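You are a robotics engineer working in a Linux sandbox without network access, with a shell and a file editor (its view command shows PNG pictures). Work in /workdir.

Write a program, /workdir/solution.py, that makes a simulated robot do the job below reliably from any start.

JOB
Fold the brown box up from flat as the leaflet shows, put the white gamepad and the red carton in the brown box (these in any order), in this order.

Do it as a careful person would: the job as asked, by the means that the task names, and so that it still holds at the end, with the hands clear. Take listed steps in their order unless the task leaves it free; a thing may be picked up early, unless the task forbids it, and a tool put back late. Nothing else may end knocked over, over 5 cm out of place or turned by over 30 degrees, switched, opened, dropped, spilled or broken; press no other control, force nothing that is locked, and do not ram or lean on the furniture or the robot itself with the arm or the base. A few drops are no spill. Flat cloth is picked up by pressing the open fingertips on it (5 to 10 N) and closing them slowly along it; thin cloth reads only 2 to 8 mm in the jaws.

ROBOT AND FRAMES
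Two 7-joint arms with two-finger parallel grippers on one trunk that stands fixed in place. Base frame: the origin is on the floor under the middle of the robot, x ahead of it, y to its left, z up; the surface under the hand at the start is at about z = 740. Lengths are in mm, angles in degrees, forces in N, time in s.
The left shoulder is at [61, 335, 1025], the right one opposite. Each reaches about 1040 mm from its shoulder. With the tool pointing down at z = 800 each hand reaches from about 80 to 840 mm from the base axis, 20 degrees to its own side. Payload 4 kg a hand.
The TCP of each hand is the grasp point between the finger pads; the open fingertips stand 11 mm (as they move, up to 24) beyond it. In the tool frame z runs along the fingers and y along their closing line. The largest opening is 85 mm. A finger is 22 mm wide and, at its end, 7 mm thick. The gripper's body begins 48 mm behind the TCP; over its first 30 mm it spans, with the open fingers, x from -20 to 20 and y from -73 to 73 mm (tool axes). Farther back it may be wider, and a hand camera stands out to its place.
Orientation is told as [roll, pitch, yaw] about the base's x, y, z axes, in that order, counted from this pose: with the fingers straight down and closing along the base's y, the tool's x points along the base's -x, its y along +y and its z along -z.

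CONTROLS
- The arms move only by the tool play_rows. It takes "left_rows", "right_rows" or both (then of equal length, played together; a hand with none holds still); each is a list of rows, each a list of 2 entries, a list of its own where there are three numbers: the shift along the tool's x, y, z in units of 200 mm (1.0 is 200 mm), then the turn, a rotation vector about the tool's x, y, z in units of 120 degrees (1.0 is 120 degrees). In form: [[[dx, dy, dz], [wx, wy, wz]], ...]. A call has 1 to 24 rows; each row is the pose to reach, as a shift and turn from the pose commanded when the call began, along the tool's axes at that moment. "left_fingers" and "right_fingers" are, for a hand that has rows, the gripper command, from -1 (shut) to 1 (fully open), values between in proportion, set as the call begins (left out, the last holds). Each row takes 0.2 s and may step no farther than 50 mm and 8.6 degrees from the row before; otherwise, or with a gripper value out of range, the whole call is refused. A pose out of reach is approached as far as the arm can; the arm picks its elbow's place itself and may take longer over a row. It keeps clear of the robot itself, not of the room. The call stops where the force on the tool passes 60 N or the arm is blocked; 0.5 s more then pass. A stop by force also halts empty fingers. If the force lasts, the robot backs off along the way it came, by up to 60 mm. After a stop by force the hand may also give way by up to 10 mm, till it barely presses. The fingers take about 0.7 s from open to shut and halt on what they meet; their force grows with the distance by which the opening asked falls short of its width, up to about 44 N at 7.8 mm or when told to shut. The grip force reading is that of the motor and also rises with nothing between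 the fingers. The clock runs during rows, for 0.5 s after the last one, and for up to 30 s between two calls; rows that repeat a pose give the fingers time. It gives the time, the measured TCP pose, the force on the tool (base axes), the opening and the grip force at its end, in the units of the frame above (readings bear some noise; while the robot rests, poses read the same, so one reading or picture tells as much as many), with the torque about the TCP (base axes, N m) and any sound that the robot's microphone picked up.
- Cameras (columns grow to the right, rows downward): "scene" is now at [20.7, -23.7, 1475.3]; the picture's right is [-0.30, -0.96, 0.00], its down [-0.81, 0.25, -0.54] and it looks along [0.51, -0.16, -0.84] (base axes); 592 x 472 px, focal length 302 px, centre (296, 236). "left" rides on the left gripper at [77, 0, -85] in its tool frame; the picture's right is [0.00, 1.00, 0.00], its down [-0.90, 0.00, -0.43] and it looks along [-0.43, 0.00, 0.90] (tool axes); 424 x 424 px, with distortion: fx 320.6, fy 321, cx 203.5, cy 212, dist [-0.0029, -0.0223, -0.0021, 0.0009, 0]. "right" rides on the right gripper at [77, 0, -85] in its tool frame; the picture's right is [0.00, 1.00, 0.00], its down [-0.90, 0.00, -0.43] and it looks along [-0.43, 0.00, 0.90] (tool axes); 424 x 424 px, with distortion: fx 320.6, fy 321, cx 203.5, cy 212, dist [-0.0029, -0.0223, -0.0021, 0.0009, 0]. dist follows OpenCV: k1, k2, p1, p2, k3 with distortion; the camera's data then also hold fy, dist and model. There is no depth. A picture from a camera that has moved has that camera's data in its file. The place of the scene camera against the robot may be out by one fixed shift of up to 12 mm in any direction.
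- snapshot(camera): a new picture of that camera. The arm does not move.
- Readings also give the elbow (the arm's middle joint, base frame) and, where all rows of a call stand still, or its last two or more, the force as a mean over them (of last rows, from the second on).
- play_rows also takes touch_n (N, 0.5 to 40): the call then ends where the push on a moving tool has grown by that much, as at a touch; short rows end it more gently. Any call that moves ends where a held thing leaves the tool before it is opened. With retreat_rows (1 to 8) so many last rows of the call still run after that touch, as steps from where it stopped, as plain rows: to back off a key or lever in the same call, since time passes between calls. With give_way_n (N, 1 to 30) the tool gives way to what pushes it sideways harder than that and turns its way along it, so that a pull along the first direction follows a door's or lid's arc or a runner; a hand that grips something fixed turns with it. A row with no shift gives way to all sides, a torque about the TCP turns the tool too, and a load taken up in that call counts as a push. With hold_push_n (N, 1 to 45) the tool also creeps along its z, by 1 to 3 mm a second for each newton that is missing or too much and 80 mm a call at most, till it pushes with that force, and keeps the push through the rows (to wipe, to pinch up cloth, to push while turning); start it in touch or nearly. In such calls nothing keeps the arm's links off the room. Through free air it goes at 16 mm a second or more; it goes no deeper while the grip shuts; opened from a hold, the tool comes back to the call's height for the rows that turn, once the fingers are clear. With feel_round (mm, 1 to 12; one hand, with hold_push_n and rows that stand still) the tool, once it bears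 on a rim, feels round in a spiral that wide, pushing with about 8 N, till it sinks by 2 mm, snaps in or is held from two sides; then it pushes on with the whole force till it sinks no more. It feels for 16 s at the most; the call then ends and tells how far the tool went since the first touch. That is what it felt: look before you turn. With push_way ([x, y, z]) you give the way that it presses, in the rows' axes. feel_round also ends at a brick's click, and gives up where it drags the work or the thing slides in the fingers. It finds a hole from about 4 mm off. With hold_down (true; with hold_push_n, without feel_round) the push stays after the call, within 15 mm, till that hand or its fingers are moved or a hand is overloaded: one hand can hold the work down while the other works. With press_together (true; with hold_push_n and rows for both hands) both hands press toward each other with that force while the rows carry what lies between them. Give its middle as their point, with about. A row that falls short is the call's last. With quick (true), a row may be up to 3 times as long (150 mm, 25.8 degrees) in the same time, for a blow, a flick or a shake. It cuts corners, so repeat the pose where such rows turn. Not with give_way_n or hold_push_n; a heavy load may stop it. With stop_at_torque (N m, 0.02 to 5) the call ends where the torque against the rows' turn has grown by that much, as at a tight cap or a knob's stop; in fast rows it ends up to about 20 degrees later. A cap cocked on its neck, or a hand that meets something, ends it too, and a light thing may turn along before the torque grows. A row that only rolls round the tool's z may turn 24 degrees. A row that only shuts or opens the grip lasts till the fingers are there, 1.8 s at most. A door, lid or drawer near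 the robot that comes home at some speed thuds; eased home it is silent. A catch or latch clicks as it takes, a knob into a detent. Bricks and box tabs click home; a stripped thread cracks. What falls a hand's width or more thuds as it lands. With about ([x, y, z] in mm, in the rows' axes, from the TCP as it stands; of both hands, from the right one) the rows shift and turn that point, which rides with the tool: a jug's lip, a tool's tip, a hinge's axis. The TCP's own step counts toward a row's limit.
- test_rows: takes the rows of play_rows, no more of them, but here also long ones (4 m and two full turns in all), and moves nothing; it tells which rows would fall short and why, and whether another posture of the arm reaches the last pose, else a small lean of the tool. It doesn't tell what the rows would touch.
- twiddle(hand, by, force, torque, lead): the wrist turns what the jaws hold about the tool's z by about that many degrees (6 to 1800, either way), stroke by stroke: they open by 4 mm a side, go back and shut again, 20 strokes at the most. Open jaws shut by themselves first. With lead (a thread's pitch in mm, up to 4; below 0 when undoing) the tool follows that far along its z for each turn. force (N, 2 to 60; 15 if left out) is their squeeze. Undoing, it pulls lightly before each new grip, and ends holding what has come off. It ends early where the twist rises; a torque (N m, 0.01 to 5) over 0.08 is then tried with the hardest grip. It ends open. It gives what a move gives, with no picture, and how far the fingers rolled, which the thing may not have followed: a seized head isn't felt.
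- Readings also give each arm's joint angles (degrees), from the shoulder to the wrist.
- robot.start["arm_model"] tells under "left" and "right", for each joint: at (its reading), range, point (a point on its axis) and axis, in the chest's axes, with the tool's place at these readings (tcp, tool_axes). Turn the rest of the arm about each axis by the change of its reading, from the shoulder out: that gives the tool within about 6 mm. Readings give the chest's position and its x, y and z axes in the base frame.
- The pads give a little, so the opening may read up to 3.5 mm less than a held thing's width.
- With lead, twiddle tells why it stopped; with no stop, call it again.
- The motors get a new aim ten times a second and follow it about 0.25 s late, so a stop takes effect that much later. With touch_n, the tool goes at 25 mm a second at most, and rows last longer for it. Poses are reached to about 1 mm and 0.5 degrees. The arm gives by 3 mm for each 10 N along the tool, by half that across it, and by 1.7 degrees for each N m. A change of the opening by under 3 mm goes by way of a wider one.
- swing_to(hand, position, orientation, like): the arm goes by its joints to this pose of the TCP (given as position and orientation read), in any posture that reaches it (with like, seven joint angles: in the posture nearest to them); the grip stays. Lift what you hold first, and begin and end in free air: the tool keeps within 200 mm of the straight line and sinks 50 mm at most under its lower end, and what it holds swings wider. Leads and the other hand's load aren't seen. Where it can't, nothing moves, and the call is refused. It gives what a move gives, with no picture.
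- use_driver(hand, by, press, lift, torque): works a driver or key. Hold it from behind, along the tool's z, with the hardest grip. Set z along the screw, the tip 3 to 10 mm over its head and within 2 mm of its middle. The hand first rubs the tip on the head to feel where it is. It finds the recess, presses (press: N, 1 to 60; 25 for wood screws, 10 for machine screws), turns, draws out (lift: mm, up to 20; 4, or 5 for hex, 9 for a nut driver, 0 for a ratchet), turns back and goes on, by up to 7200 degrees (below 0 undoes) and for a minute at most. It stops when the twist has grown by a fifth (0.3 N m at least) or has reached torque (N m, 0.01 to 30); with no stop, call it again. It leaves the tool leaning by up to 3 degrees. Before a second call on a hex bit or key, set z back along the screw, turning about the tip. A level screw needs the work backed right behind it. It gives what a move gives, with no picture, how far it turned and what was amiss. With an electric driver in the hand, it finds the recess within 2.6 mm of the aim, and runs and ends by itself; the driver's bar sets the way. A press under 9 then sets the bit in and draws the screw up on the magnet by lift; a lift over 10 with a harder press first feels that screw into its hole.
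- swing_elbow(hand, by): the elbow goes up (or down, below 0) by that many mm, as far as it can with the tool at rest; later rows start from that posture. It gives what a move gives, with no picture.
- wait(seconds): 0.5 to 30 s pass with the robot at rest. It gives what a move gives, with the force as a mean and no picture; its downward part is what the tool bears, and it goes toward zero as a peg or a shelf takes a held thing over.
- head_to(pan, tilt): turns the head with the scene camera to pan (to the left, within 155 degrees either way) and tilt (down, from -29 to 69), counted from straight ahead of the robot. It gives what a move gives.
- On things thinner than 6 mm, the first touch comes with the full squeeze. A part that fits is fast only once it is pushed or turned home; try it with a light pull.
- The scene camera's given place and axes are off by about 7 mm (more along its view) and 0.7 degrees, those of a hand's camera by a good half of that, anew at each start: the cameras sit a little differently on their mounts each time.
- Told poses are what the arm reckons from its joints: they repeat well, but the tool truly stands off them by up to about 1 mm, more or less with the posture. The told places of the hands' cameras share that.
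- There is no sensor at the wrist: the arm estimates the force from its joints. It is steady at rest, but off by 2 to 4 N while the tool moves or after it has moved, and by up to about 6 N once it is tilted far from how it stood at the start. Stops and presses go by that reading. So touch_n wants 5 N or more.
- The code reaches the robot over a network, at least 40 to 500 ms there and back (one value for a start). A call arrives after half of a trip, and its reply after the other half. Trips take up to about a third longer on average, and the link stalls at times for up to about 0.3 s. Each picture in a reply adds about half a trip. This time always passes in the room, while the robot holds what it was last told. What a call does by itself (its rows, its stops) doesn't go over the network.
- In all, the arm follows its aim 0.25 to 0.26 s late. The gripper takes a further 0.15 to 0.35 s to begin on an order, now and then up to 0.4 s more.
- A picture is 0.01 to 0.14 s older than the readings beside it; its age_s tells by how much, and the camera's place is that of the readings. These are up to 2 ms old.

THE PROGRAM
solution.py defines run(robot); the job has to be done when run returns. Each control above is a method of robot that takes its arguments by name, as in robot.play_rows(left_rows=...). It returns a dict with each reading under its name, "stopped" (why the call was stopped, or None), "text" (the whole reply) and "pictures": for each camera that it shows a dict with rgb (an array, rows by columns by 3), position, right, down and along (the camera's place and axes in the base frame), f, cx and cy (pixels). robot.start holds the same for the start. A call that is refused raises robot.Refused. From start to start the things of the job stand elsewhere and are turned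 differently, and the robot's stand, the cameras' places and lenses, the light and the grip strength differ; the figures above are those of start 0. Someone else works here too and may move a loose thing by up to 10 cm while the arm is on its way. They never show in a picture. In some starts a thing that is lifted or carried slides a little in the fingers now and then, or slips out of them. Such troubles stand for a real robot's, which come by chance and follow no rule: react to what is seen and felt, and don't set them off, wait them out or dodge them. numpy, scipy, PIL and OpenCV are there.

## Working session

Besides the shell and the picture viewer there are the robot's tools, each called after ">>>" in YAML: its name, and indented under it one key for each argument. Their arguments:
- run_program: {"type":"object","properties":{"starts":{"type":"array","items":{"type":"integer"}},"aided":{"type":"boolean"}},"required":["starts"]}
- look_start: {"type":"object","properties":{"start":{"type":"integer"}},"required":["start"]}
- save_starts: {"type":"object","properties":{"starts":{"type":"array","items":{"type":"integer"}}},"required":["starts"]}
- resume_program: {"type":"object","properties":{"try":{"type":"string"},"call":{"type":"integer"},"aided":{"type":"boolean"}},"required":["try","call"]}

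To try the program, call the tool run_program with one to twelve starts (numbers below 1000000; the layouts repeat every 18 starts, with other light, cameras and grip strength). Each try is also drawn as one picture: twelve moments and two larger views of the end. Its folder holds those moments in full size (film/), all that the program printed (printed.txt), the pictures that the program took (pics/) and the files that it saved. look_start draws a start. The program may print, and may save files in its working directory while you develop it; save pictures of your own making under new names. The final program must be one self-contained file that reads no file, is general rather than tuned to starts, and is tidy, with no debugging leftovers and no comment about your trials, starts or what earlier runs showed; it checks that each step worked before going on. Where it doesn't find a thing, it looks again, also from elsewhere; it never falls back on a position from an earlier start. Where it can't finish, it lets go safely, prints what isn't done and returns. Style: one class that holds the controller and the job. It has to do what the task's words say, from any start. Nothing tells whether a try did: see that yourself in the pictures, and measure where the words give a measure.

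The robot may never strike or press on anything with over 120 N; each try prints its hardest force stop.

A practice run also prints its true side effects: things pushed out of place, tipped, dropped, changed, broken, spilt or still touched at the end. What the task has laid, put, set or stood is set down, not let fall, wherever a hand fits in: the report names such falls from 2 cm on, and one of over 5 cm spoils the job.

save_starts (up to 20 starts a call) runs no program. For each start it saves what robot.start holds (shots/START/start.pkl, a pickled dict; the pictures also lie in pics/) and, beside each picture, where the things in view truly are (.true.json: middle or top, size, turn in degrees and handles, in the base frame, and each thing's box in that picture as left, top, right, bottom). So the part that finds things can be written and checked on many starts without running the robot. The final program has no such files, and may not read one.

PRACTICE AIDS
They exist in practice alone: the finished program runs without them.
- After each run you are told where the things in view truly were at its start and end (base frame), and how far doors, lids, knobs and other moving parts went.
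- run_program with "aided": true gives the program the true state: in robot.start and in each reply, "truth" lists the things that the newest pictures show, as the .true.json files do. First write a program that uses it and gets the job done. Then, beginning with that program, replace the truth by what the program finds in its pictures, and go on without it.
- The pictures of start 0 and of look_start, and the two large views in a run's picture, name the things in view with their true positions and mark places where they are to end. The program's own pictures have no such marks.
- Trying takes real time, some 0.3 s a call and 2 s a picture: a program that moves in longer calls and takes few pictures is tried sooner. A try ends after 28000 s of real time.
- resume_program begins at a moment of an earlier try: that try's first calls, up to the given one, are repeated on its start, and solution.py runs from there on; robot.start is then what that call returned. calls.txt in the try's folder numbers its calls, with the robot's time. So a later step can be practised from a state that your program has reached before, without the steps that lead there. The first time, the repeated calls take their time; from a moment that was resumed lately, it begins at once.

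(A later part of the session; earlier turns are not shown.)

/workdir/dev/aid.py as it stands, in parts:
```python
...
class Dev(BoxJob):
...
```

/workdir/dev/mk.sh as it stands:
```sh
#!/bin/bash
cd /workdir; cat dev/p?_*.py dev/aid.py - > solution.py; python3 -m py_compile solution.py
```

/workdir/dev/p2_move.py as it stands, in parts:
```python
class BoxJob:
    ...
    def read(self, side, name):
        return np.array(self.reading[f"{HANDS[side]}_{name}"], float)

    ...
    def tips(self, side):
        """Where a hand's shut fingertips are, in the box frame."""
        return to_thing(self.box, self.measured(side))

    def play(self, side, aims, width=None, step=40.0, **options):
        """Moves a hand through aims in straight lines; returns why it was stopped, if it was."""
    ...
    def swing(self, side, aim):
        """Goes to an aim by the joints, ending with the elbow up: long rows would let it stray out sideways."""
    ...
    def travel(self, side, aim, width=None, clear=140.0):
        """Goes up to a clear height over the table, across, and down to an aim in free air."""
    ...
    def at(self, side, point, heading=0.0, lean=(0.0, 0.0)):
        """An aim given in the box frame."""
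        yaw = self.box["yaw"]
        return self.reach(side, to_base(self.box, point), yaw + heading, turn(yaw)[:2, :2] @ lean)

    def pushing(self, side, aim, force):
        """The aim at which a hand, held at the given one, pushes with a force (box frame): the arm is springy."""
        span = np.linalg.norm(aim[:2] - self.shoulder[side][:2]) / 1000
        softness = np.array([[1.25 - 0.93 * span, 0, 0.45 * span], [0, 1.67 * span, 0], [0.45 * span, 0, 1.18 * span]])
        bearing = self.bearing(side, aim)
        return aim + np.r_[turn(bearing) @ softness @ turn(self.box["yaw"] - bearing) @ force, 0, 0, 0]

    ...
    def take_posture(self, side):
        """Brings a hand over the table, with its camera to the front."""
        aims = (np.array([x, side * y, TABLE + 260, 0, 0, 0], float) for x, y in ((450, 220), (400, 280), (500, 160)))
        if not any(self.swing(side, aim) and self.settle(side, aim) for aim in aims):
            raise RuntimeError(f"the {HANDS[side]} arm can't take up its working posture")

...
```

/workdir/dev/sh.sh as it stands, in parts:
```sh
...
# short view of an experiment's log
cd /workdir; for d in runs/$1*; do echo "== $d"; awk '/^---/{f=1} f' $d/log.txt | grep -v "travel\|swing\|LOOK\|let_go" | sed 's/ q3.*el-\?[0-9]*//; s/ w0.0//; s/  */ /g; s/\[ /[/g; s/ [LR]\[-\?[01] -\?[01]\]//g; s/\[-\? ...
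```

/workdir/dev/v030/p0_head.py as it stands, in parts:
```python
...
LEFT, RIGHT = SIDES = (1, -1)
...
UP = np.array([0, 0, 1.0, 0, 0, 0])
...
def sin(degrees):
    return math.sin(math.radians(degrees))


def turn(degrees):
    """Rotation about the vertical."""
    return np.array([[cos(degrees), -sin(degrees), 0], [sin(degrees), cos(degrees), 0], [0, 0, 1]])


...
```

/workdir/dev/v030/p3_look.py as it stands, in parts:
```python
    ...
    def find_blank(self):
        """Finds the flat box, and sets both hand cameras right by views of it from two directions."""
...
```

```bash
cd /workdir; for s in 40 45 47; do echo == $s; awk '/^---/{f=1} f' runs/035_start$s/log.txt | grep -v "LOOK\|withdraw\|survey" | sed 's/ w0.0//; s/  */ /g; s/\[ /[/g; s/ [LR]\[-\?[01] -\?[01]\]//g; s/\[-\?[01] -\?[01]|/[/g' | cut -c1-230; done
```

```text
== 40
---
 REFUSED swing_to it found no way there; nothing moved
40 swing:press r [-26.7 -107. 219.9] e0.2 F[1.4 -0.1 -0.9] q3 12 q7 -46 el-205 F0 N0 [1.7 0.7 -0.2]
44 swing:press r [6. -4.7 180.1] e0.2 F[-0.2 0.7 -0.4] q3 11 q7 -117 el-180 F0 N0 [1.7 0.7 -0.2]
50 press r [-0.6 34.9 4. ] e30.8 F[4.5 -0. 31.9] q3 9 q7 -114 el-139 F0 N0 [1.7 0.7 -0.2]
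54 swing:lift_edge l [-78.9 207.7 140. ] e0.4 F[0.4 1.6 1.4] q3 11 q7 5 el261 F0 N0 [1.9 0. -0.2]
60 lift_edge l [-72.4 208.5 -1.1] e0.0 F[-0.8 -0.3 1.6] q3 9 q7 6 el250 F0 N0 [1.9 0. -0.2]
62 lift_edge l [-68.5 208.9 -0.4] e4.5 F[-7.6 1.3 0. ] q3 9 q7 6 el249 F0 N0 [1.9 0. -1.2]
64 lift_edge l [-67.3 187.1 56.8] e5.3 F[-9.7 3.1 -0.2] q3 10 q7 3 el241 F0 N0 L[36 3 2] [1.9 0. -1.2]
66 raise_end l [-64.7 207.7 2.4] e3.1 F[-3.8 -1.1 0.7] q3 14 q7 15 el233 F0 N0 L[10 1 1] [1.9 0. -1.2]
68 raise_end l [-63.5 124.4 93.7] e6.0 F[-9.1 1.1 -2.2] q3 20 q7 1 el193 F0 N0 L[85 3 2] [1.9 0. -1.2]
70 raise_end l [-82.1 170.7 72.5] e1.0 F[1.2 -0.9 0. ] q3 18 q7 8 el221 F0 N0 L[40 1 1] [1.9 0. -1.2]
88 swing:press l [-0.1 -34.6 119.7] e0.5 F[-0.4 -0.3 0.4] q3 11 q7 -96 el166 F0 N0 L[40 1 1] [2. 0.8 0.4]
93 press l [0.3 -35.3 3.5] e28.1 F[-4.7 -0.8 33.1] q3 9 q7 -91 el155 F0 N0 L[40 1 1] [2. 0.8 0.4]
110 swing:lift_edge r [78.9 -208.6 139.9] e0.7 F[2. 1. 0.2] q3 8 q7 161 el-254 F0 N0 L[40 1 1] [1.6 1.8 0.2]
116 lift_edge r [74.8 -207.4 0.9] e0.0 F[2.2 -0.2 -0.6] q3 7 q7 162 el-245 F0 N0 L[40 1 1] R[1 0 0] [2.6 1.9 0.2]
118 lift_edge r [73.1 -208. -0.6] e7.2 F[10.1 0.8 1.9] q3 7 q7 162 el-243 F0 N0 L[39 1 1] [2.6 1.9 -0.8]
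119 lift_edge r [71.4 -208.8 -0.4] e0.0 F[1.3 0.2 0.2] q3 7 q7 162 el-243 F0 N0 L[39 1 1] [2.4 2.9 -0.8] !stopped in row 2 (left hand): the force on the tool passed its limit at 60 N (the readings are from after the 
142 swing:press l [35.1 22.2 121. ] e1.1 F[2. -1.1 0.3] q3 7 q7 5 el225 F0 N0 L[39 1 1] [1.5 1.6 0.4]
147 press l [34.7 22.3 1.9] e29.0 F[10.2 -1.6 28.2] q3 5 q7 14 el223 F0 N0 L[39 1 1] [1.3 2.6 0.4]
151 swing:lift_edge r [-149.5 -25.1 140.5] e1.0 F[0.7 0.2 0.9] w29.5 q3 11 q7 -54 el-138 F0 N0 L[39 1 1] [1.4 2.5 0.4]
166 press l [-34.7 23. 1.8] e23.7 F[-3.8 1.2 32.5] q3 2 q7 18 el234 F0 N0 L[39 1 1] [1.9 2.5 0.3]
179 swing:lift_edge r [146.1 -25. 139.9] e0.2 F[1.1 -0.2 -0.5] q3 11 q7 149 el-178 F0 N0 L[39 1 1] [2. 2.3 0.3]
185 lift_edge r [142. -24. 1.7] e0.0 F[3.4 1.6 0.2] q3 9 q7 147 el-167 F0 N0 L[39 1 1] [2.2 1.3 0.3]
187 lift_edge r [141.4 -26.2 0.8] e14.9 F[18.1 0.4 1.3] q3 9 q7 148 el-165 F0 N0 L[39 1 1] [1.2 1.1 -0.7]
188 lift_edge r [118.8 -27.1 47.8] e17.0 F[15. -4.6 7. ] q3 9 q7 147 el-162 F49 N0 L[38 1 1] [0.2 0.9 -0.7]
191 bend_wall r [133. -26.3 13.8] e7.3 F[8.2 0.2 2. ] q3 8 q7 147 el-167 F31 N0 L[38 1 1] [0.2 0.9 -0.7]
== 45
---
 REFUSED swing_to it found no way there; nothing moved
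46 swing:press r [-29.6 -103.9 220. ] e0.5 F[0.3 1.6 -1.2] q3 11 q7 11 el-274 F0 N0 [0.2 2. 0.1]
52 swing:press r [-12.4 -2.9 180. ] e0.2 F[0.4 1.1 0.4] q3 12 q7 -79 el-231 F0 N0 [0.2 2. 0.1]
59 press r [0. 34.7 4.1] e31.1 F[4.5 1.9 35.5] q3 8 q7 -76 el-202 F0 N0 [0.2 2. 0.1]
64 swing:lift_edge l [-79.4 208.5 140.3] e0.6 F[0.3 -0.4 1.1] q3 10 q7 -42 el197 F0 N0 [0.5 -0.3 0. ]
71 lift_edge l [-71. 209. -0.2] e0.0 F[-2.2 -0.7 0.9] q3 8 q7 -39 el164 F0 N0 [0.5 -0.3 0. ]
73 lift_edge l [-67.4 208.5 -0.1] e5.3 F[-8.9 1. 1.9] q3 8 q7 -39 el165 F0 N0 [0.2 -1.2 -1. ]
75 lift_edge l [-66.7 187.3 57.8] e6.3 F[-10.2 2. 0.9] q3 9 q7 -42 el167 F0 N0 L[36 2 1] [1.2 -1.5 -2. ]
78 raise_end l [-63.6 207.4 3.1] e4.0 F[-5. -0.6 1.1] q3 13 q7 -46 el139 F0 N0 L[11 1 1] [1.2 -1.5 -2. ]
80 raise_end l [-63.3 125.6 93.8] e8.0 F[-7.1 1. -2.7] q3 15 q7 -51 el125 F0 N0 L[85 3 2] [1.2 -1.5 -2. ]
83 raise_end l [-81. 170.2 73. ] e0.5 F[0.7 -0.8 0.7] q3 15 q7 -51 el139 F0 N0 L[41 1 1] [1.2 -1.5 -2. ]
106 swing:press l [0.4 -35. 120.4] e0.6 F[0.6 -0.4 1.2] q3 12 q7 -135 el109 F0 N0 L[41 1 1] [0.3 -0.2 -0.6]
112 press l [0.1 -34.9 4.6] e31.6 F[6.1 0.6 28.6] q3 10 q7 -131 el97 F0 N0 L[41 1 1] [0.3 -0.2 -0.6]
120 swing:lift_edge r [-79.7 -208.2 140.5] e0.7 F[0. 3.9 -1.4] q3 11 q7 21 el-302 F0 N0 L[41 1 1] [0.3 2.9 -0.6]
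127 lift_edge r [-74.5 -208.4 0.3] e0.0 F[0.8 0.8 -1.6] q3 9 q7 22 el-301 F0 N0 L[41 1 1] [0.3 2.9 -0.6]
129 lift_edge r [-70.8 -209.5 0. ] e5.1 F[-5.5 1.3 0.8] q3 9 q7 22 el-301 F0 N0 L[40 1 1] [-0.7 3.1 0.4]
131 lift_edge r [-65.8 -186.1 59.5] e1.4 F[0. 2.9 -2.1] q3 9 q7 19 el-290 F0 N0 L[40 1 1] R[7 0 1] [-0.7 3.1 1.4]
134 raise_end r [-68. -207.8 3.2] e4.2 F[-7.6 1.8 0.4] q3 5 q7 26 el-321 F0 N0 L[40 1 1] R[8 0 1] [-0.7 3.1 1.4]
136 raise_end r [-65.5 -124.9 95.5] e5.5 F[-5.6 1.2 -3.4] q3 8 q7 15 el-274 F0 N0 L[40 1 1] R[83 4 3] [0.3 2.9 1.4]
138 raise_end r [-85.4 -170.3 72.7] e0.6 F[1.1 1.7 0.9] q3 6 q7 21 el-304 F0 N0 L[40 1 1] R[40 1 1] [0.3 2.9 1.4]
153 swing:press l [35.1 22.1 120.3] e0.3 F[0.2 -0.4 1. ] q3 8 q7 -31 el170 F0 N0 L[39 1 1] R[39 1 1] [0.3 2.6 -0.6]
160 press l [35.2 22.1 2.9] e30.0 F[6.2 0.2 27.5] q3 3 q7 -23 el167 F0 N0 L[39 1 1] R[39 1 1] [0.3 2.6 -0.6]
165 swing:lift_edge r [-149. -24.9 139.5] e0.6 F[0.6 2.8 -0.1] w29.7 q3 11 q7 -5 el-232 F0 N0 L[39 1 1] R[39 1 1] [0.8 2.5 -0.6]
172 lift_edge r [-142.1 -25. 1.4] e0.0 F[-1.8 2.7 1. ] w29.7 q3 8 q7 -4 el-203 F0 N0 L[39 1 1] R[39 1 1] [0.8 2.5 -0.6]
174 lift_edge r [-141.1 -24.5 1.6] e7.8 F[-12.2 2.4 6.5] w30.0 q3 8 q7 -3 el-203 F0 N0 L[39 1 1] R[39 1 1] [0.8 2.5 -0.6]
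176 lift_edge r [-131.6 -26. 7.6] e1.4 F[-0.2 2.4 0.4] w29.7 q3 -3 q7 10 el-285 F0 N0 L[39 1 1] R[39 1 1] [0.8 2.5 -0.6]
178 lift_edge r [-131.3 -26.1 7.5] e1.6 F[-0.9 1.9 -0.6] w29.7 q3 -7 q7 21 el-298 F0 N0 L[39 1 1] R[39 1 1] [0.8 2.5 -0.6]
179 lift_edge r [-126.1 -25.6 24.2] e1.1 F[1.6 1.4 -1.9] w29.7 q3 -7 q7 21 el-298 F0 N0 L[39 1 1] R[39 1 1] [0.8 2.5 -0.6]
181 lift_edge r [-102.3 -25.6 51.2] e0.6 F[-1.3 3.8 -0.6] w29.7 q3 -7 q7 19 el-294 F0 N0 L[39 1 1] R[39 1 1] [0.8 2.5 -0.6]
183 bend_wall r [-83.2 -65.9 48.9] e0.9 F[-1.2 2.7 0. ] q3 4 q7 6 el-246 F0 N0 L[39 1 1] R[39 1 1] [0.8 2.5 -0.6]
197 press l [-34.4 22.2 2.6] e29.6 F[-6.2 -0.8 32.9] q3 0 q7 -23 el160 F0 N0 L[39 1 1] R[39 1 1] [0.4 2.7 -0.7]
210 swing:lift_edge r [145.7 -25.6 140.8] e1.1 F[0.4 1.3 -3.5] q3 13 q7 -162 el-193 F0 N0 L[39 1 1] R[39 1 1] [1.8 1.9 -0.7]
216 lift_edge r [142.8 -25.7 2.6] e0.0 F[3.1 1.1 0.5] q3 14 q7 -163 el-183 F0 N0 L[39 1 1] R[39 1 1] [1.8 1.9 -0.7]
218 lift_edge r [142. -25.2 2.1] e11.1 F[16.7 -0.5 1.7] q3 13 q7 -162 el-183 F0 N0 L[39 1 1] R[39 1 1] [1.8 1.9 -0.7]
220 lift_edge r [110.9 -24.3 37.4] e0.9 F[0.4 0.9 -0.1] q3 13 q7 -162 el-185 F1 N0 L[39 1 1] R[39 1 1] [0.8 2.3 -0.7]
224 bend_wall r [129. -26.6 8.1] e1.4 F[0.3 2.8 -0.4] q3 13 q7 -162 el-184 F0 N0 L[39 1 1] R[39 1 1] [0.8 2.3 -0.7]
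== 47
---
51 swing:press r [-0.1 35.1 120. ] e0.2 F[0.5 1. -1. ] q3 12 q7 -108 el-202 F0 N0 [-0.4 -0.3 0.6]
58 press r [0.3 34.9 4.5] e31.6 F[5.5 0.6 33.6] q3 7 q7 -103 el-196 F0 N0 [-0.4 -0.3 0.6]
63 swing:lift_edge l [-79.5 207.8 139.9] e0.3 F[1.8 -0.1 -1.6] q3 10 q7 -5 el216 F0 N0 [-0.2 -1.4 0.6]
70 lift_edge l [-74.1 208.3 1.2] e0.0 F[0.5 0.6 -0.9] q3 8 q7 -4 el195 F0 N0 [-0.2 -1.4 0.6]
72 lift_edge l [-71.7 208.4 0.3] e6.0 F[-9.3 1. 1.5] q3 8 q7 -4 el195 F0 N0 [-0.2 -1.4 -0.4]
74 lift_edge l [-69.4 188.3 57.5] e6.1 F[-10. 3.6 -1.1] q3 9 q7 -7 el191 F0 N0 L[34 3 2] [-0.2 -1.4 -1.4]
77 raise_end l [-66.8 207.7 3. ] e3.7 F[-6. -0.4 -0.1] q3 17 q7 5 el170 F0 N0 L[10 1 1] [-0.2 -1.4 -1.4]
80 raise_end l [-65.2 125.4 94.1] e6.6 F[-8.1 1. -3.5] q3 21 q7 -8 el141 F0 N0 L[84 3 2] [-0.2 -1.4 -1.4]
82 raise_end l [-83.5 170.5 73.2] e0.9 F[1.5 -0.1 -1.2] q3 20 q7 -2 el165 F0 N0 L[41 1 1] [-0.2 -1.4 -1.4]
104 swing:press l [-0.6 -34.6 119.7] e0.8 F[0.5 0.4 -0.3] q3 11 q7 -106 el113 F0 N0 L[40 1 1] [-0.5 -1. 0. ]
111 press l [0.7 -34.7 5. ] e32.1 F[6.3 0.8 28.5] q3 10 q7 -101 el102 F0 N0 L[40 1 1] [-0.5 -1. 0. ]
119 swing:lift_edge r [-79.3 -207.8 140. ] e0.2 F[1. 0.3 0.3] q3 11 q7 -13 el-288 F0 N0 L[40 1 1] [0.1 1.1 -0. ]
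127 lift_edge r [-72.9 -208. 0.5] e0.0 F[0.8 1. -0.4] q3 8 q7 -10 el-278 F0 N0 L[40 1 1] [0.1 1.1 -0. ]
129 lift_edge r [-68.6 -208.6 0.1] e4.8 F[-6.7 -0.8 0.1] q3 8 q7 -10 el-278 F0 N0 L[40 1 1] [0.1 1.1 1. ]
131 lift_edge r [-68.4 -187.2 57.4] e6.4 F[-8.2 -2.3 -0.7] q3 10 q7 -14 el-269 F0 N0 L[40 1 1] R[35 3 2] [0.1 1.1 1. ]
134 raise_end r [-65.3 -207. 2.7] e4.0 F[-5.1 1.4 1.1] q3 10 q7 -11 el-261 F0 N0 L[40 1 1] R[10 1 1] [0.1 1.1 2. ]
136 raise_end r [-64.5 -125.1 94.6] e6.6 F[-6.6 -0.8 -1.9] q3 17 q7 -23 el-222 F0 N0 L[40 1 1] R[85 4 2] [0.1 1.1 2. ]
139 raise_end r [-83.4 -170.5 73.3] e0.2 F[0.3 -0.4 -0.7] q3 16 q7 -19 el-243 F0 N0 L[40 1 1] R[41 1 1] [0.1 1.1 2. ]
153 swing:press l [34.9 21.8 120. ] e0.2 F[0.1 0.2 -0.8] q3 7 q7 -6 el172 F0 N0 L[40 1 1] R[41 1 1] [0.2 0.4 0.4]
160 press l [35.2 22.3 3.5] e30.6 F[8.3 -1.8 25.3] q3 5 q7 2 el166 F0 N0 L[40 1 1] R[41 1 1] [-0.7 0.2 0.4]
165 swing:lift_edge r [-149.1 -24.5 140.2] e0.7 F[0.8 0.1 0.3] w29.6 q3 11 q7 -44 el-197 F0 N0 L[40 1 1] R[41 1 1] [-0.3 0.2 0.4]
173 lift_edge r [-142.6 -25.5 1.7] e0.0 F[-1.2 0.4 2.8] w29.6 q3 8 q7 -42 el-158 F0 N0 L[40 1 1] R[41 1 1] [-0.3 0.2 0.4]
175 lift_edge r [-133.6 -24. 2.3] e1.7 F[-2.4 1.3 6.4] w30.4 q3 9 q7 -42 el-157 F0 N0 L[40 1 1] R[41 1 1] [-0.3 0.2 0.4]
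176 lift_edge r [-133. -24.9 7. ] e1.0 F[-0.2 1. 1. ] w29.6 q3 -4 q7 -28 el-237 F0 N0 L[40 1 1] R[41 1 1] [-0.3 0.2 0.4]
178 lift_edge r [-132. -25.3 6.9] e1.3 F[0.5 1.1 -0.6] w29.6 q3 -8 q7 -19 el-247 F0 N0 L[40 1 1] R[41 1 1] [-0.3 0.2 0.4]
179 lift_edge r [-127.3 -24.9 23.5] e0.8 F[-0.3 1.7 -0.5] w29.6 q3 -7 q7 -19 el-251 F0 N0 L[40 1 1] R[41 1 1] [-0.3 0.2 0.4]
181 lift_edge r [-103. -25.4 50.5] e0.5 F[0.2 0.7 -0.6] w29.6 q3 -7 q7 -19 el-259 F0 N0 L[40 1 1] R[41 1 1] [-0.3 0.2 0.4]
183 bend_wall r [-83. -65.3 48.2] e0.9 F[0.5 0.6 0.4] q3 4 q7 -30 el-218 F0 N0 L[40 1 1] R[41 1 1] [-0.3 0.2 0.4]
198 press l [-34.8 21.7 3.3] e27.8 F[-4.9 -1.3 33.7] q3 2 q7 6 el177 F0 N0 L[40 1 1] R[40 1 1] [-0.6 0.8 0.4]
213 swing:lift_edge r [146.2 -25.4 140.5] e0.7 F[0.1 -0.4 0.6] q3 8 q7 156 el-224 F0 N0 L[40 1 1] R[40 1 1] [0.8 -0.3 0.4]
221 lift_edge r [141.2 -24.9 1.1] e0.0 F[2.9 1.4 -0.1] q3 7 q7 156 el-218 F0 N0 L[40 1 1] R[40 1 1] [0.8 -0.3 0.4]
223 lift_edge r [140.4 -25.8 0.5] e13.3 F[17. -0.4 3.6] q3 7 q7 156 el-215 F0 N0 L[40 1 1] R[40 1 1] [-0.3 0.5 -0.6]
225 lift_edge r [118.5 -26.8 47.4] e16.0 F[14.9 -2.3 9.5] q3 7 q7 155 el-213 F48 N0 L[39 1 1] R[40 1 1] [-1.1 -0.7 -0.6]
228 bend_wall r [131.4 -24.4 12.7] e4.8 F[7.4 3.3 1.1] q3 6 q7 155 el-217 F30 N0 L[39 1 1] R[40 1 1] [-1.1 -0.7 -0.6]
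```

```bash
cd /workdir; ls runs/035_start40; cat runs/035_start40/printed.txt | head; grep -n "force on the tool" runs/035_start40/calls.txt | head -3; sed -n 45,56p runs/035_start40/calls.txt | cut -c1-300; grep -h "passed its limit" runs/03[01]_start*/log.txt | sed 's/ q3.*el-\?[0-9]*//' | cut -c1-220 | head -50
```

```text
calls.txt
film
film.png
log.txt
look_01.pkl
look_02.pkl
look_03.pkl
look_04.pkl
look_05.pkl
look_06.pkl
look_07.pkl
look_08.pkl
look_09.pkl
look_10.pkl
look_11.pkl
look_12.pkl
look_13.pkl
pics
printed.txt
solution.py
45 110.2 s swing_to
46 112.0 s play_rows
47 114.0 s play_rows
48 116.1 s play_rows
49 117.7 s play_rows
50 118.7 s play_rows
51 120.1 s play_rows
52 132.0 s swing_to
53 132.1 s snapshot
54 133.9 s play_rows
55 134.9 s play_rows
56 136.1 s play_rows
157 bend_wall r [-124.1  -51.6   28.6] e0.0 F[0.6 0.5 0.4] w0.0 F0 N17 [7.8 0.7 3. ] !stopped in row 5 (left hand): the force on the tool passed its limit at 60 N (the readings are from after the 
62 bend_wall l [-135.5   15.5    2.2] e0.0 F[-0.3 -0.7 -1.8] w0.0 F0 N1 R[0 0|1 0 0] [ 7.9 -3.8 -1.6] !stopped in row 5 (right hand): the force on the tool passed its limit at 60 N (the readings are from after the
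175 bend_wall l [-133.1   41.9   -0.3] e0.0 F[-0.9  1.1  0.1] w0.0 F0 N7 L[0 0|1 0 0] R[0 1] [ 9.2 -4.8 -1.5] !stopped in row 3 (right hand): the force on the tool passed its limit at 60 N (the readings are from after th
560 raise_end l [ 72.6 200.7   1.5] e0.0 F[ 0.8 -0.1 -1.3] w0.0 F84 N84 L[91 91|8 -1 0] R[91 92] [ 0.8 -0.8  2.6] !stopped in row 2 (right hand): the force on the tool passed its limit at 60 N (the readings are from afte
67 bend_wall l [-137.5   15.9    0.1] e0.0 F[ 0.5  0.2 -1.5] w0.0 F0 N0 [ 6.1 -0.9 -1.1] !stopped in row 3 (right hand): the force on the tool passed its limit at 60 N (the readings are from after the
186 bend_wall l [-132.3   -8.2    0. ] e0.0 F[ 0.1 -0.1 -0.8] w0.0 F1 N6 R[1 0] [10.5 -0.9 -1.2] !stopped in row 3 (right hand): the force on the tool passed its limit at 60 N (the readings are from after the
62 bend_wall r [-136.   -15.2    1. ] e0.0 F[ 0.8 -0.9  0.8] w0.0 F0 N0 R[0 0|1 0 0] [7.7 2.7 1.6] !stopped in row 3 (left hand): the force on the tool passed its limit at 60 N (the readings are from after the 
132 bend_wall r [-136.6  -15.8    1.1] e0.0 F[1.5 0.5 1.1] w0.0 F0 N0 L[0 1] [9.7 2.1 1.8] !stopped in row 3 (left hand): the force on the tool passed its limit at 60 N (the readings are from after the 
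62 bend_wall r [-135.   -16.1    1.5] e0.0 F[ 0.4  0.6 -1.1] w0.0 F0 N0 L[0 1] [6.2 0.2 0.8] !stopped in row 3 (left hand): the force on the tool passed its limit at 60 N (the readings are from after the 
163 bend_wall r [-134.8  -16.3    0.7] e0.0 F[-1.4  0.1  0.6] w0.0 F1 N5 L[1 1] R[0 0|1 0 0] [10.   0.4  1.5] !stopped in row 3 (left hand): the force on the tool passed its limit at 60 N (the readings are from after the
65 bend_wall l [-134.4   16.6    0.3] e0.0 F[ 0.9 -0.6 -0.5] w0.0 F0 N1 R[0 1] [ 6.5 -0.9 -0.8] !stopped in row 3 (right hand): the force on the tool passed its limit at 60 N (the readings are from after the
140 bend_wall l [-134.8   15.9    1.2] e0.0 F[ 0.7 -0.4 -1.3] w0.0 F0 N0 L[1 0] R[0 1] [10.5 -0.3 -2.1] !stopped in row 3 (right hand): the force on the tool passed its limit at 60 N (the readings are from after the
213 bend_wall l [-132.3   44.6    0.4] e0.0 F[-0.4  0.4  0.5] w0.0 F1 N5 L[1 0] R[1 1|1 0 0] [13.1 -1.2 -3.5] !stopped in row 3 (right hand): the force on the tool passed its limit at 60 N (the readings are from after th
97 bend_wall l [-135.6   15.4    0.2] e0.0 F[-2.3  1.7  1.3] w0.0 F0 N4 L[0 0|1 0 0] [ 7.8 -1.8 -0.8] !stopped in row 3 (right hand): the force on the tool passed its limit at 60 N (the readings are from after the
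159 bend_wall l [-136.5   40.1    0. ] e0.0 F[1.8 1.3 2.1] w0.0 F0 N4 [12.2 -1.9 -1.8] !stopped in row 2 (right hand): the force on the tool passed its limit at 60 N (the readings are from after the
354 raise_end r [ -71.5 -200.9    0.7] e0.0 F[0.8 1.9 0.2] w0.0 F86 N86 L[90 92] R[91 91] [0.7 0.2 1.7] !stopped in row 2 (left hand): the force on the tool passed its limit at 60 N (the readings are from after the 
411 raise_end r [  62.1 -201.6    2.9] e0.0 F[1.4 2.8 1.6] w0.0 F86 N86 L[90 91] R[91 91|0 -1 1] [ 0.3 -0.3 -0.3] !stopped in row 15 (right hand): the force on the tool passed its limit at 60 N (the readings are from aft
```

```bash
cd /workdir; for r in 030_start41 031_start41 030_start46 030_start49; do echo == $r; grep "press r" runs/$r/log.txt | sed 's/ w0.0//; s/  */ /g; s/\[ /[/g' | cut -c1-95 | head -30; done
```

```text
== 030_start41
38 travel:press r [-32.2 -110.6 220. ] e0.6 F[1.5 -0.9 2.2] q3 10 q7 -62 el-383 F0 N0 [0.8 0.4 
43 swing:press r [35.3 -19.8 120.2] e0.4 F[1.3 1. 1.3] q3 10 q7 16 el-305 F0 N0 [0.8 0.4 -0.4]
44 travel:press r [35. -20. 12.9] e0.1 F[0.1 -0.9 1.1] q3 -5 q7 44 el-333 F0 N0 [0.8 0.4 -0.4]
46 press r [35.5 -20.1 2.4] e15.4 F[-0.9 -5.7 40. ] q3 -10 q7 50 el-352 F0 N0 [0.8 0.4 -0.4]
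47 press r [35.4 -20.1 2.5] e17.4 F[5.2 -0.3 41. ] q3 -11 q7 53 el-359 F0 N0 [0.8 0.4 -0.4]
48 press r [35.4 -20.1 2.5] e17.4 F[5.2 -0.3 41. ] q3 -11 q7 53 el-359 F0 N0 [0.8 0.4 -0.4]
242 travel:press r [-39.2 -110.2 219.8] e0.8 F[2.2 -1.6 2.9] q3 -9 q7 -58 el-362 F79 N81 L[-13 
245 swing:press r [-0.1 -40.3 119.2] e0.8 F[1.7 -0.5 0.3] q3 9 q7 -95 el-298 F79 N81 L[-13 -18]
247 travel:press r [-0.6 -40.4 12.9] e0.7 F[2.7 0.3 1.6] q3 -4 q7 -75 el-303 F79 N81 L[-13 -18]
249 press r [-0.4 -40.1 3.8] e16.8 F[-2.6 -5.5 47.4] q3 -6 q7 -73 el-309 F79 N81 L[-13 -18] R[9
250 press r [-0.4 -40. 4. ] e14.2 F[-1.3 1.8 37.3] q3 -8 q7 -72 el-315 F79 N81 L[-13 -18] R[91 
251 press r [-0.4 -40. 3.9] e16.7 F[-1.7 -1.6 45.2] q3 -8 q7 -72 el-313 F79 N81 L[-13 -18] R[91
252 press r [-0.4 -40. 3.9] e16.7 F[-1.9 -1.8 43.5] q3 -7 q7 -72 el-313 F79 N81 L[-13 -18] R[91
355 travel:press r [0. 34.8 12.6] e0.4 F[1.1 -0.1 0.4] q3 4 q7 -87 el-232 F88 N89 L[91 92] R[91
357 press r [0.2 35. 3.7] e16.7 F[-3.3 -5.9 41.1] q3 2 q7 -85 el-233 F88 N89 L[91 92] R[91 94] 
358 press r [0.2 35. 3.9] e18.8 F[4.9 -0.8 40.2] q3 -0 q7 -84 el-241 F88 N89 L[91 92] R[91 94] 
359 press r [0.2 35. 3.9] e18.8 F[4.7 -0.6 40.7] q3 -0 q7 -84 el-241 F88 N89 L[91 92] R[91 94] 
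385 travel:press r [-0.6 -39.8 13. ] e0.6 F[1.3 -0.4 0.1] q3 -2 q7 -74 el-296 F88 N89 L[91 92|3
387 press r [-0.5 -39.8 3.9] e16.9 F[-3.7 -4.4 46.5] q3 -4 q7 -72 el-301 F88 N89 L[91 92|36 1 1
388 press r [-0.5 -39.8 4. ] e14.8 F[-0.6 -0.3 37.3] q3 -6 q7 -71 el-305 F88 N89 L[91 92|36 1 1
389 press r [-0.5 -39.8 4. ] e14.8 F[-0.4 -0.1 37.2] q3 -6 q7 -71 el-305 F88 N89 L[91 92|36 1 1
== 031_start41
38 travel:press r [-32.1 -110.1 220.3] e0.4 F[-0. -2.3 2.9] q3 10 q7 -62 el-383 F0 N0 [0.9 0.9 
43 swing:press r [34.7 -19.7 120.1] e0.4 F[0.6 1.1 1.5] q3 10 q7 16 el-305 F0 N0 [0.9 0.9 -0.7]
45 travel:press r [34.7 -20.2 12.9] e0.4 F[1.8 1. 1.9] q3 -3 q7 45 el-328 F0 N0 [0.9 0.9 -0.7]
47 press r [35.3 -20. 2.4] e15.4 F[-0.5 -5.9 39.2] q3 -8 q7 52 el-345 F0 N0 [0.9 0.9 -0.7]
48 press r [35.3 -19.9 2.5] e17.8 F[4.7 -0.7 43.5] q3 -10 q7 54 el-353 F0 N0 [0.9 0.9 -0.7]
49 press r [35.3 -20. 2.5] e17.8 F[4.9 -0.7 43.4] q3 -10 q7 54 el-353 F0 N0 [0.9 0.9 -0.7]
109 travel:press r [-35.3 -109.9 219.8] e0.3 F[0.3 -2.8 2.2] q3 6 q7 -61 el-365 F0 N1 [2.3 -3. 
114 swing:press r [35. -20.1 119.5] e0.5 F[0.9 0.3 0.9] q3 10 q7 14 el-305 F0 N1 [2.3 -3. -0.8]
115 travel:press r [35.2 -19.7 12.6] e0.5 F[3.2 0.7 0.4] q3 -4 q7 38 el-333 F0 N1 [2.3 -3. -0.8
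117 press r [35.5 -21.2 1.6] e14.7 F[-2.6 -8. 36.7] w0.8 q3 -8 q7 43 el-350 F0 N1 [2. -2.1 -0.8
118 press r [35.5 -21.3 1.6] e18.8 F[4. -1.5 40.8] w0.8 q3 -10 q7 46 el-361 F0 N1 [2. -2.1 -0.8
119 press r [35.5 -21.2 1.7] e18.8 F[4.6 -1.5 40.6] w0.8 q3 -10 q7 46 el-361 F0 N1 [2. -2.1 -0.
158 travel:press r [34.4 4.8 13.4] e0.7 F[2.4 -0. -0.5] q3 -3 q7 32 el-316 F0 N11 R[0 1|1 0 0] 
160 press r [34.9 3.6 1.6] e14.7 F[-3.6 -8.1 36. ] w0.8 q3 -8 q7 38 el-332 F0 N11 R[0 1|1 0 0] 
161 press r [34.9 3.6 1.6] e19.1 F[4.6 1.6 39.2] w1.2 q3 -11 q7 41 el-345 F0 N11 R[0 1|1 0 0] [
162 press r [34.9 3.6 1.6] e19.1 F[4.6 1.7 39.4] w1.2 q3 -11 q7 41 el-345 F0 N11 R[0 1|1 0 0] [
== 030_start46
38 travel:press r [-24.2 -112.8 220.3] e0.5 F[-1.1 1.2 0.1] q3 1 q7 -59 el-342 F0 N0 [1.7 0.7 0
43 swing:press r [35. -20.8 119.9] e0.8 F[-1.4 1.3 1.2] q3 8 q7 10 el-278 F0 N0 [1.7 0.7 0.1]
44 travel:press r [34.7 -20.3 13.2] e0.5 F[-1.3 0.4 0.9] q3 -4 q7 29 el-288 F0 N0 [1.7 0.7 0.1]
46 press r [35.2 -19.6 2.5] e15.5 F[-6.9 -6. 38.8] q3 -6 q7 34 el-296 F0 N0 [1.5 1.7 0.1]
47 press r [35.2 -19.6 2.6] e19.3 F[1.3 2.5 36.5] q3 -9 q7 36 el-304 F0 N0 [1.5 1.7 0.1]
48 press r [35.2 -19.7 2.5] e22.8 F[2.6 0.7 45.8] q3 -9 q7 37 el-307 F0 N0 [1.5 1.7 0.1]
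49 press r [35.2 -19.7 2.5] e22.8 F[2.8 1.2 43.9] q3 -9 q7 36 el-306 F0 N0 [1.5 1.7 0.1]
237 travel:press r [-36.1 -110.2 220.1] e0.4 F[-0.5 0.1 0.9] q3 3 q7 -60 el-349 F81 N82 L[-16 -
240 swing:press r [-0. -40.4 119.8] e0.5 F[-0.5 0.8 1.9] q3 12 q7 -97 el-264 F81 N82 L[-16 -18]
242 travel:press r [-0.5 -40. 12.5] e0.7 F[-1.2 1. 0.8] q3 1 q7 -82 el-251 F81 N82 L[-16 -18] R
244 press r [-0.4 -39.9 4.2] e17.2 F[-8.8 -3.4 45.2] q3 -0 q7 -81 el-252 F81 N82 L[-16 -18] R[9
245 press r [-0.4 -39.9 4.4] e16.3 F[-1.5 -0.3 36.9] q3 -2 q7 -80 el-256 F81 N82 L[-16 -18] R[9
246 press r [-0.4 -39.9 4.3] e19.4 F[-2.5 -1. 44.7] q3 -2 q7 -80 el-257 F81 N82 L[-16 -18] R[90
246 press r [-0.4 -39.9 4.3] e19.4 F[-2.1 -1. 42.2] q3 -2 q7 -80 el-257 F81 N82 L[-16 -18] R[90
348 travel:press r [-0.7 35.1 11.7] e1.4 F[-1.4 -0.8 1.8] q3 6 q7 -93 el-190 F89 N89 L[90 93] R
350 press r [0.1 34.7 4.3] e17.3 F[-10.5 -6.2 41.8] q3 6 q7 -92 el-189 F89 N89 L[90 93] R[90 92
351 press r [-0. 35. 4.7] e20.9 F[5.1 -0.3 36.6] q3 4 q7 -91 el-195 F89 N89 L[90 93] R[90 92] [
352 press r [-0. 34.9 4.7] e24.2 F[5. -1. 42.1] q3 4 q7 -91 el-195 F89 N89 L[90 93] R[90 92] [1
353 press r [-0. 34.9 4.7] e24.2 F[4.6 -1. 42. ] q3 4 q7 -91 el-195 F89 N89 L[90 93] R[90 92] [
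379 travel:press r [-0.3 -39.8 11.3] e1.7 F[-1.8 1.2 1.4] q3 2 q7 -81 el-247 F88 N89 L[90 93|38
381 press r [-0. -39.6 4.4] e17.4 F[-6.2 -4.9 46.5] q3 1 q7 -80 el-247 F88 N89 L[90 93|38 1 1] 
382 press r [-0. -39.7 4.6] e15.7 F[-1.7 1.6 39.9] q3 -1 q7 -79 el-253 F88 N89 L[90 93|38 1 1] 
383 press r [-0. -39.7 4.6] e15.7 F[-1.6 1.6 39.9] q3 -1 q7 -79 el-253 F88 N89 L[90 93|38 1 1] 
== 030_start49
41 travel:press r [-35.5 -103.2 219.7] e0.3 F[1. -1. -1.7] q3 4 q7 3 el-326 F0 N0 [2.1 1. 0.3]
43 swing:press r [35. -44.6 119.8] e0.5 F[0.6 0.1 -0.9] q3 8 q7 30 el-214 F0 N0 [2.1 1. 0.3]
45 travel:press r [34.1 -45.1 12.6] e1.0 F[0.3 -1. 0.5] q3 3 q7 39 el-196 F0 N0 [2.1 1. 0.3]
47 press r [35.2 -44.3 2.3] e15.3 F[-6.7 -0.7 31.3] q3 3 q7 41 el-194 F0 N0 [2.1 1. 0.3]
48 press r [35.2 -44.3 2.2] e22.6 F[0.9 -0.4 39.4] q3 3 q7 42 el-197 F0 N0 [2.1 1. 0.3]
49 press r [35.2 -44.3 2.2] e22.6 F[0.9 -0.3 39.1] q3 3 q7 42 el-197 F0 N0 [2.1 1. 0.3]
143 travel:press r [-37.6 -107.5 220.3] e0.5 F[0.4 0.3 -0.8] q3 9 q7 5 el-325 F0 N88 L[0 -15] R
146 swing:press r [-35.2 -20.1 120.3] e0.3 F[-0.2 -1.1 -0.5] q3 9 q7 33 el-230 F0 N88 L[0 -15] 
147 travel:press r [-35.2 -20.2 12.9] e0.3 F[1. -0.3 -0.3] q3 2 q7 45 el-205 F0 N88 L[0 -15] R[
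149 press r [-35.1 -19.8 2.2] e15.2 F[-6.9 -2.8 35.2] q3 0 q7 47 el-207 F0 N88 L[0 -15] R[0 -15
150 press r [-35. -19.8 2.1] e19.2 F[-6.5 -0.5 43.7] q3 -0 q7 48 el-209 F0 N88 L[0 -15] R[0 -15
151 press r [-35. -19.8 2.1] e19.2 F[-6.5 -0.6 43.8] q3 -0 q7 48 el-210 F0 N88 L[0 -15] R[0 -15
210 travel:press r [-36.3 -24. 120.5] e1.1 F[0.4 -0.1 -0.8] q3 6 q7 32 el-235 F90 N88 L[-24 -15
216 swing:press r [-0.3 -39.8 120.1] e0.4 F[0.1 -0.6 -0.4] q3 11 q7 -70 el-205 F90 N88 L[-24 -1
218 travel:press r [-0.2 -39.6 13.2] e0.5 F[0.9 -0.8 -0.6] q3 6 q7 -61 el-172 F90 N88 L[-24 -15
220 press r [0.1 -39.2 3.7] e16.7 F[-10.3 -0.3 36.8] q3 6 q7 -60 el-169 F90 N88 L[-24 -15] R[-2
221 press r [0.1 -39.2 3.7] e20.7 F[-2.9 0.4 40.6] q3 5 q7 -59 el-173 F90 N88 L[-24 -15] R[-24 
222 press r [0.1 -39.2 3.7] e20.7 F[-2.8 0.7 40.8] q3 5 q7 -59 el-173 F90 N88 L[-24 -15] R[-24 
460 travel:press r [-36.4 -109.6 219.4] e0.6 F[-0.2 0.1 0.5] q3 9 q7 7 el-322 F91 N88 L[90 93] 
465 swing:press r [0.5 35. 119.5] e0.7 F[1. -0.3 0. ] q3 11 q7 -78 el-178 F91 N88 L[90 93] R[90
466 travel:press r [0.5 34.8 12.4] e0.8 F[0.7 0.4 0.6] q3 6 q7 -70 el-137 F91 N88 L[90 93] R[90
468 press r [0.6 35.1 4. ] e17.0 F[-8.6 -2.6 35.8] q3 6 q7 -69 el-134 F91 N88 L[90 93] R[90 90|
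469 press r [0.6 35. 4. ] e20.8 F[-8.9 -0.8 43.1] q3 5 q7 -69 el-135 F91 N88 L[90 93] R[90 90|9
470 press r [0.6 35. 4. ] e20.8 F[-8.7 -0.8 43.4] q3 5 q7 -69 el-135 F91 N88 L[90 93] R[90 90|9
519 travel:press r [-0.1 -39.8 12.9] e0.3 F[-0. 0.5 -0.5] q3 6 q7 -61 el-172 F91 N88 L[90 93|39
521 press r [0.5 -39.8 3.8] e16.8 F[-8.6 -0.8 37.1] q3 6 q7 -60 el-169 F91 N88 L[90 93|39 1 1] 
522 press r [0.6 -39.8 3.8] e20.5 F[-3.5 1.8 40. ] q3 5 q7 -59 el-172 F91 N88 L[90 93|39 1 1] R
523 press r [0.5 -39.8 3.8] e20.5 F[-3.5 1.8 40. ] q3 5 q7 -59 el-172 F91 N88 L[90 93|39 1 1] R
```

```bash
cd /workdir; cat dev/mock.py; python3 dev/mock.py 9 5; tail -15 /tmp/mock/log9.txt | cut -c1-200
```

```text
import sys,pickle,json,glob,os,numpy as np,cv2,traceback
from scipy.spatial.transform import Rotation as Ro
sys.path.insert(0,'/workdir'); import solution as S
os.makedirs('/tmp/mock',exist_ok=True); os.chdir('/tmp/mock')
import math
Rot=Ro
exec(open('/workdir/dev/kin.py').read())
class Fake:
    class Refused(Exception): pass
    def __init__(s,n):
        s.start=pickle.load(open(f'/workdir/shots/{n}/start.pkl','rb')); s.t=0; s.calls=0
        T={}
        for f in glob.glob(f'/workdir/shots/{n}/pics/*.true.json'):
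            d=json.load(open(f)); T.update({t['name']:t for t in (d if isinstance(d,list) else d['things'])})
        s.pose={k:dict(x=T[k]['centre'][0],y=T[k]['centre'][1],yaw=T[k]['yaw'],size=S.SIZES.get(k)) for k in ('brown box',*S.SIZES)}
        s.pose['brown box']['yaw']=s.pose['brown box']['yaw']%180-90
        s.P={h:np.array(s.start[h+'_position']) for h in('left','right')}; s.R={h:np.diag([-1.,1,-1]) for h in s.P}; s.w={h:85. for h in s.P}; s.held=None; s.arm={h:Arm(s.start,h) for h in s.P}; s.q={h:s.arm[h].at.copy() for h in s.P}; s.worst=0
    def rep(s,stopped=None):
        s.calls+=1; s.t+=.9; r=dict(stopped=stopped,text='left click',time_s=s.t)
        for h in s.P:
            P=s.P[h].copy(); low=max(742.5-(P+24.2*s.R[h][:,2])[2],0)*(s.w[h]<5); P[2]+=low
            pin=s.__dict__.setdefault('pin',{})
            if low>10: P[:2]=pin.setdefault(h,P[:2].copy())
            else: pin.pop(h,0)
            r.update({h+'_position':P,h+'_orientation':Ro.from_matrix(s.R[h]@np.diag([-1.,1,-1])).as_euler('xyz',degrees=True),h+'_contact_force':(P-s.P[h])*1.7,h+'_grip_width':s.w[h],h+'_elbow':s.arm[h].fk(s.q[h])[2][3],h+'_joint angles':s.q[h].copy()})
        return r
    def play_rows(s,**k):
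        h='left' if 'left_rows' in k else 'right'; P,R=s.P[h].copy(),s.R[h].copy(); q=3 if k.get('quick') else 1; assert len(k[h+'_rows'])<=24
        if h+'_fingers' in k:
            w=(k[h+'_fingers']+1)*42.5
            if h=='right':
                s.held=None
                for n,ww in ((S.GAMEPAD,52),(S.CARTON,60)):
                    if np.hypot(s.pose[n]['x']-P[0],s.pose[n]['y']-P[1])<10 and P[2]<800 and w<ww: w=ww; s.held=n
            s.w[h]=w
        for d,w in k[h+'_rows']:
            p=P+R@np.array(d)*200; r=R@Ro.from_rotvec(np.array(w)*120,degrees=True).as_matrix()
            assert np.linalg.norm(p-s.P[h])<=50*q and np.degrees(Ro.from_matrix(s.R[h].T@r).magnitude())<=8.6*q,'step'
            if s.held and h=='right': s.pose[s.held].update(x=p[0],y=p[1],yaw=s.pose[s.held]['yaw']+Ro.from_matrix(r@s.R[h].T).as_rotvec(degrees=True)[2])
            s.P[h],s.R[h]=p,r; s.t+=.2; s.q[h],e=s.arm[h].ik(p,r,s.q[h])
            if e>3: print('SHORT',h,round(e),s.q[h])
            s.worst=min(s.worst,s.arm[h].fk(s.q[h])[2][3][1])
        return s.rep('touch' if k.get('touch_n')==5 else None)
    def swing_to(s,hand,position,orientation,like):
        a=s.arm[hand]; p0=s.P[hand]; s.P[hand]=p1=np.array(position); s.R[hand]=Ro.from_euler('xyz',orientation,degrees=True).as_matrix()@np.diag([-1.,1,-1]); like=np.array(like)
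        W=[a.fk(s.q[hand]+(like-s.q[hand])*u) for u in np.linspace(0,1,11)]; P=np.array([w[0] for w in W]); d=(p1-p0)/max(np.linalg.norm(p1-p0),1e-6)
        dev=np.linalg.norm(np.cross(P-p0,d),axis=1).max(); sink=min(p0[2],p1[2])-P[:,2].min(); e=np.linalg.norm(P[-1]-p1)
        if s.t>12:
            if hand=='right': s.worst=min([s.worst]+[w[2][3][1] for w in W])
            if dev>45 or sink>15 or e>1: print('SWING',hand,round(dev),round(sink),round(e),s.q[hand].round(),like.round())
        s.q[hand]=like; s.t+=6 if s.t<12 else 3; return s.rep()
    def wait(s,seconds): s.t+=seconds; return s.rep()
    def head_to(s,**k): return s.rep()
    def snapshot(s,camera):
        p=dict(s.start['pictures'][camera])
        if camera!='scene':
            R=s.R[camera]; p.update(position=s.P[camera]+R@[77,0,-85],right=R@[0,1,0],down=R@[-.903,0,-.43],along=R@[-.43,0,.903])
        else: p.update(position=np.array([20,0,1475.]),right=np.array([0,-1,0.]),down=np.array([-.819,0,-.574]),along=np.array([.574,0,-.819]))
        q=S.remounted(p,np.zeros(6)); im=np.full(p['rgb'].shape,180,np.uint8); q['lit']=im[...,0]
        b={**s.job.box,**s.pose['brown box']}
        st=[f.name for f in traceback.extract_stack()]
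        if 'raise_end' in st and 'hold' not in st: b['rise',1 if camera=='left' else -1]=35
        im[S.silhouette(q,S.box_panels(b))>0]=(170,135,90)
        g=s.pose[S.GAMEPAD]; H=cv2.getPerspectiveTransform(np.float32([[0,0],[132,0],[132,60],[0,60]]),np.float32(S.project(q,S.to_base(g,[(-66,-30,22),(66,-30,22),(66,30,22),(-66,30,22)]))))
        if np.abs(S.project(q,S.to_base(g,(0,0,22)))-220).max()<300: cv2.warpPerspective(np.uint8(S.gamepad_face(1)*180),H,im.shape[1::-1],im,borderMode=cv2.BORDER_TRANSPARENT)
        im[S.silhouette(q,S.block_panels(s.pose[S.CARTON]))>0]=(180,50,50)
        p['rgb']=im; s.t+=.4; return {'pictures':{camera:p}}
ea=S.ear_angle; S.ear_angle=lambda *a:(ea(*a),92.)[1]
for n in map(int,sys.argv[1:]):
    r=Fake(n); j=getattr(S,'Dev',S.BoxJob)(r); r.job=j; out=sys.stdout; sys.stdout=open(f'log{n}.txt','w')
    try: j.do()
    except Exception: traceback.print_exc()
    sys.stdout.close(); sys.stdout=out; print(n,j.folded,{k:S.to_thing(j.box,[v['x'],v['y'],740]).round()[:2].tolist() for k,v in j.packed.items()},round(r.t),r.calls,round(r.worst),open(f'log{n}.txt').read().split('\n')[-2][:70])
9 False {} 138 51 -318 Not done: the brown box is not folded up; the white gamepad is not in 
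5 False {} 135 51 -386 Not done: the brown box is not folded up; the white gamepad is not in 
116 swing:press l [ 35.  22. 120.] e0.0 F[0. 0. 0.] w0.0 q3 9 q7 -29 el170  
118 travel:press l [35. 22. 13.] e0.0 F[0. 0. 0.] w0.0 q3 6 q7 -23 el161  
121 press l [22.6 27.9  2.5] e26.3 F[ 0.   0.  44.7] w0.0 q3 5 q7 -21 el160  
123 press l [22.6 27.9  2.5] e26.3 F[ 0.   0.  44.7] w0.0 q3 5 q7 -21 el160  
  LOOK 10 r t123 s1.00  est F0 N0  
Stopped: the box can't be held down
125 let_go l [22.6 27.9 14.5] e0.0 F[0. 0. 0.] w0.0 q3 6 q7 -23 el162  
127 travel:withdraw l [ 22.6  27.9 140. ] e0.0 F[0. 0. 0.] w0.0 q3 9 q7 -29 el174  
131 swing:withdraw l [-35. 110. 220.] e0.0 F[0. 0. 0.] w0.0 q3 13 q7 -60 el150  
131 travel:withdraw l [-35. 110. 220.] e0.0 F[0. 0. 0.] w0.0 q3 13 q7 -60 el150  
134 swing:park l [-70.3 443.5 280. ] e0.0 F[0. 0. 0.] w0.0 q3 12 q7 -0 el318  
134 travel:park l [-70.3 443.5 280. ] e0.0 F[0. 0. 0.] w0.0 q3 12 q7 -0 el318  
138 swing:park r [-252.  -149.3  280. ] e0.0 F[0. 0. 0.] w85.0 q3 12 q7 -0 el-318  
138 travel:park r [-252.  -149.3  280. ] e0.0 F[0. 0. 0.] w85.0 q3 12 q7 -0 el-318  
Not done: the brown box is not folded up; the white gamepad is not in the box; the red carton is not in the box
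```

```bash
cd /workdir; cat dev/ed.py; sed -i 's/if low>10: P\[:2\]/if low>0.5: P[:2]/' dev/mock.py; cat dev/kin.py | head -40
cat > dev/x4.py <<'EOF'
def run(robot):
    out=sys.stdout; sys.stdout=open('log.txt','w',buffering=1)
    e=Dev(robot)
    def show(tag): print('   >',tag,e.read(RIGHT,'joint angles'),e.read(RIGHT,'elbow'),turn(-e.box['yaw'])@e.read(RIGHT,'contact_force'),e.tips(RIGHT))
    try:
        for side in SIDES: e.take_posture(side)
        e.find_blank()
        side=RIGHT
        for lean,direct,brace,head in ((22,0,-1,0),(13,0,-1,0),(22,1,-1,0),(13,0,-1,-90),(22,0,0,0)):
            print('--- >',lean,direct,brace,head)
            above=e.at(side,(35,-22,13),head,(0,side*sin(lean)))
            e.swing(side,above+107*UP); show('over')
            if direct: e.swing(side,above)
            e.travel(side,above,0,clear=13); show('above')
            touch,way=above-9*UP,np.array([brace/5,0,-1])
            goal=e.pushing(side,touch,35*way)
            e.play(side,[touch],step=5); show('touch')
            for k in range(5):
                e.play(side,[goal]*2); show(k)
                if e.read(RIGHT,'elbow')[1]<-385: break
            e.play(side,[touch,above,above+107*UP])
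    except Exception as x:
        traceback.print_exc(file=sys.stdout)
    sys.stdout=out
EOF
dev/mk.sh < dev/x4.py
```

```text
def sub(f,a,b):
    p='/workdir/dev/'+f; s=open(p).read(); assert s.count(a)==1,(f,s.count(a),a[:60]); open(p,'w').write(s.replace(a,b))
def between(f,a,b,new):
    p='/workdir/dev/'+f; s=open(p).read(); i=s.index(a); j=s.index(b,i+1) if b else len(s); open(p,'w').write(s[:i]+new+s[j:])
class Arm:
    def __init__(s,start,h):
        m=start['arm_model'][h]; s.h=h
        s.at=np.array(m['at']); s.range=np.array(m['range']); o=np.array(start['chest position'])
        s.pt=np.array(m['point'])+o; s.ax=np.array(m['axis']); s.ax/=np.linalg.norm(s.ax,axis=1)[:,None]
        s.tcp=np.array(m['tcp'])+o; s.R=Rot.from_matrix(np.array(m['tool_axes']).T).as_matrix()
    def fk(s,q):
        Rs=Rot.from_rotvec(s.ax*np.radians(np.asarray(q)-s.at)[:,None]).as_matrix()
        R=np.eye(3); t=np.zeros(3); P=[];A=[]
        for i in range(7):
            P.append(R@s.pt[i]+t); A.append(R@s.ax[i])
            t=t+R@(s.pt[i]-Rs[i]@s.pt[i]); R=R@Rs[i]
        return R@s.tcp+t, R@s.R, np.array(P), np.array(A)
    def ik(s,p,R,q0,n=60,pull=None):
        q=np.array(q0,float)
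        for it in range(n):
            p1,R1,P,A=s.fk(q)
            e=np.r_[(p-p1)/300,Rot.from_matrix(R@R1.T).as_rotvec()]
            J=np.vstack([np.cross(A,p1-P).T/300,A.T])
            Ji=J.T@np.linalg.inv(J@J.T+1e-4*np.eye(6))
            d=Ji@e
            if pull is not None and it<n-10:
                g=np.zeros(7); g[2]=math.radians(pull-q[2])*0.5
                d+=(np.eye(7)-Ji@J)@g
            elif np.abs(e).max()<1e-4: break
            d*=min(1,0.3/max(np.abs(d).max(),1e-9))
            q=np.clip(q+np.degrees(d),s.range[:,0],s.range[:,1])
        return q,np.linalg.norm(e)*300
```

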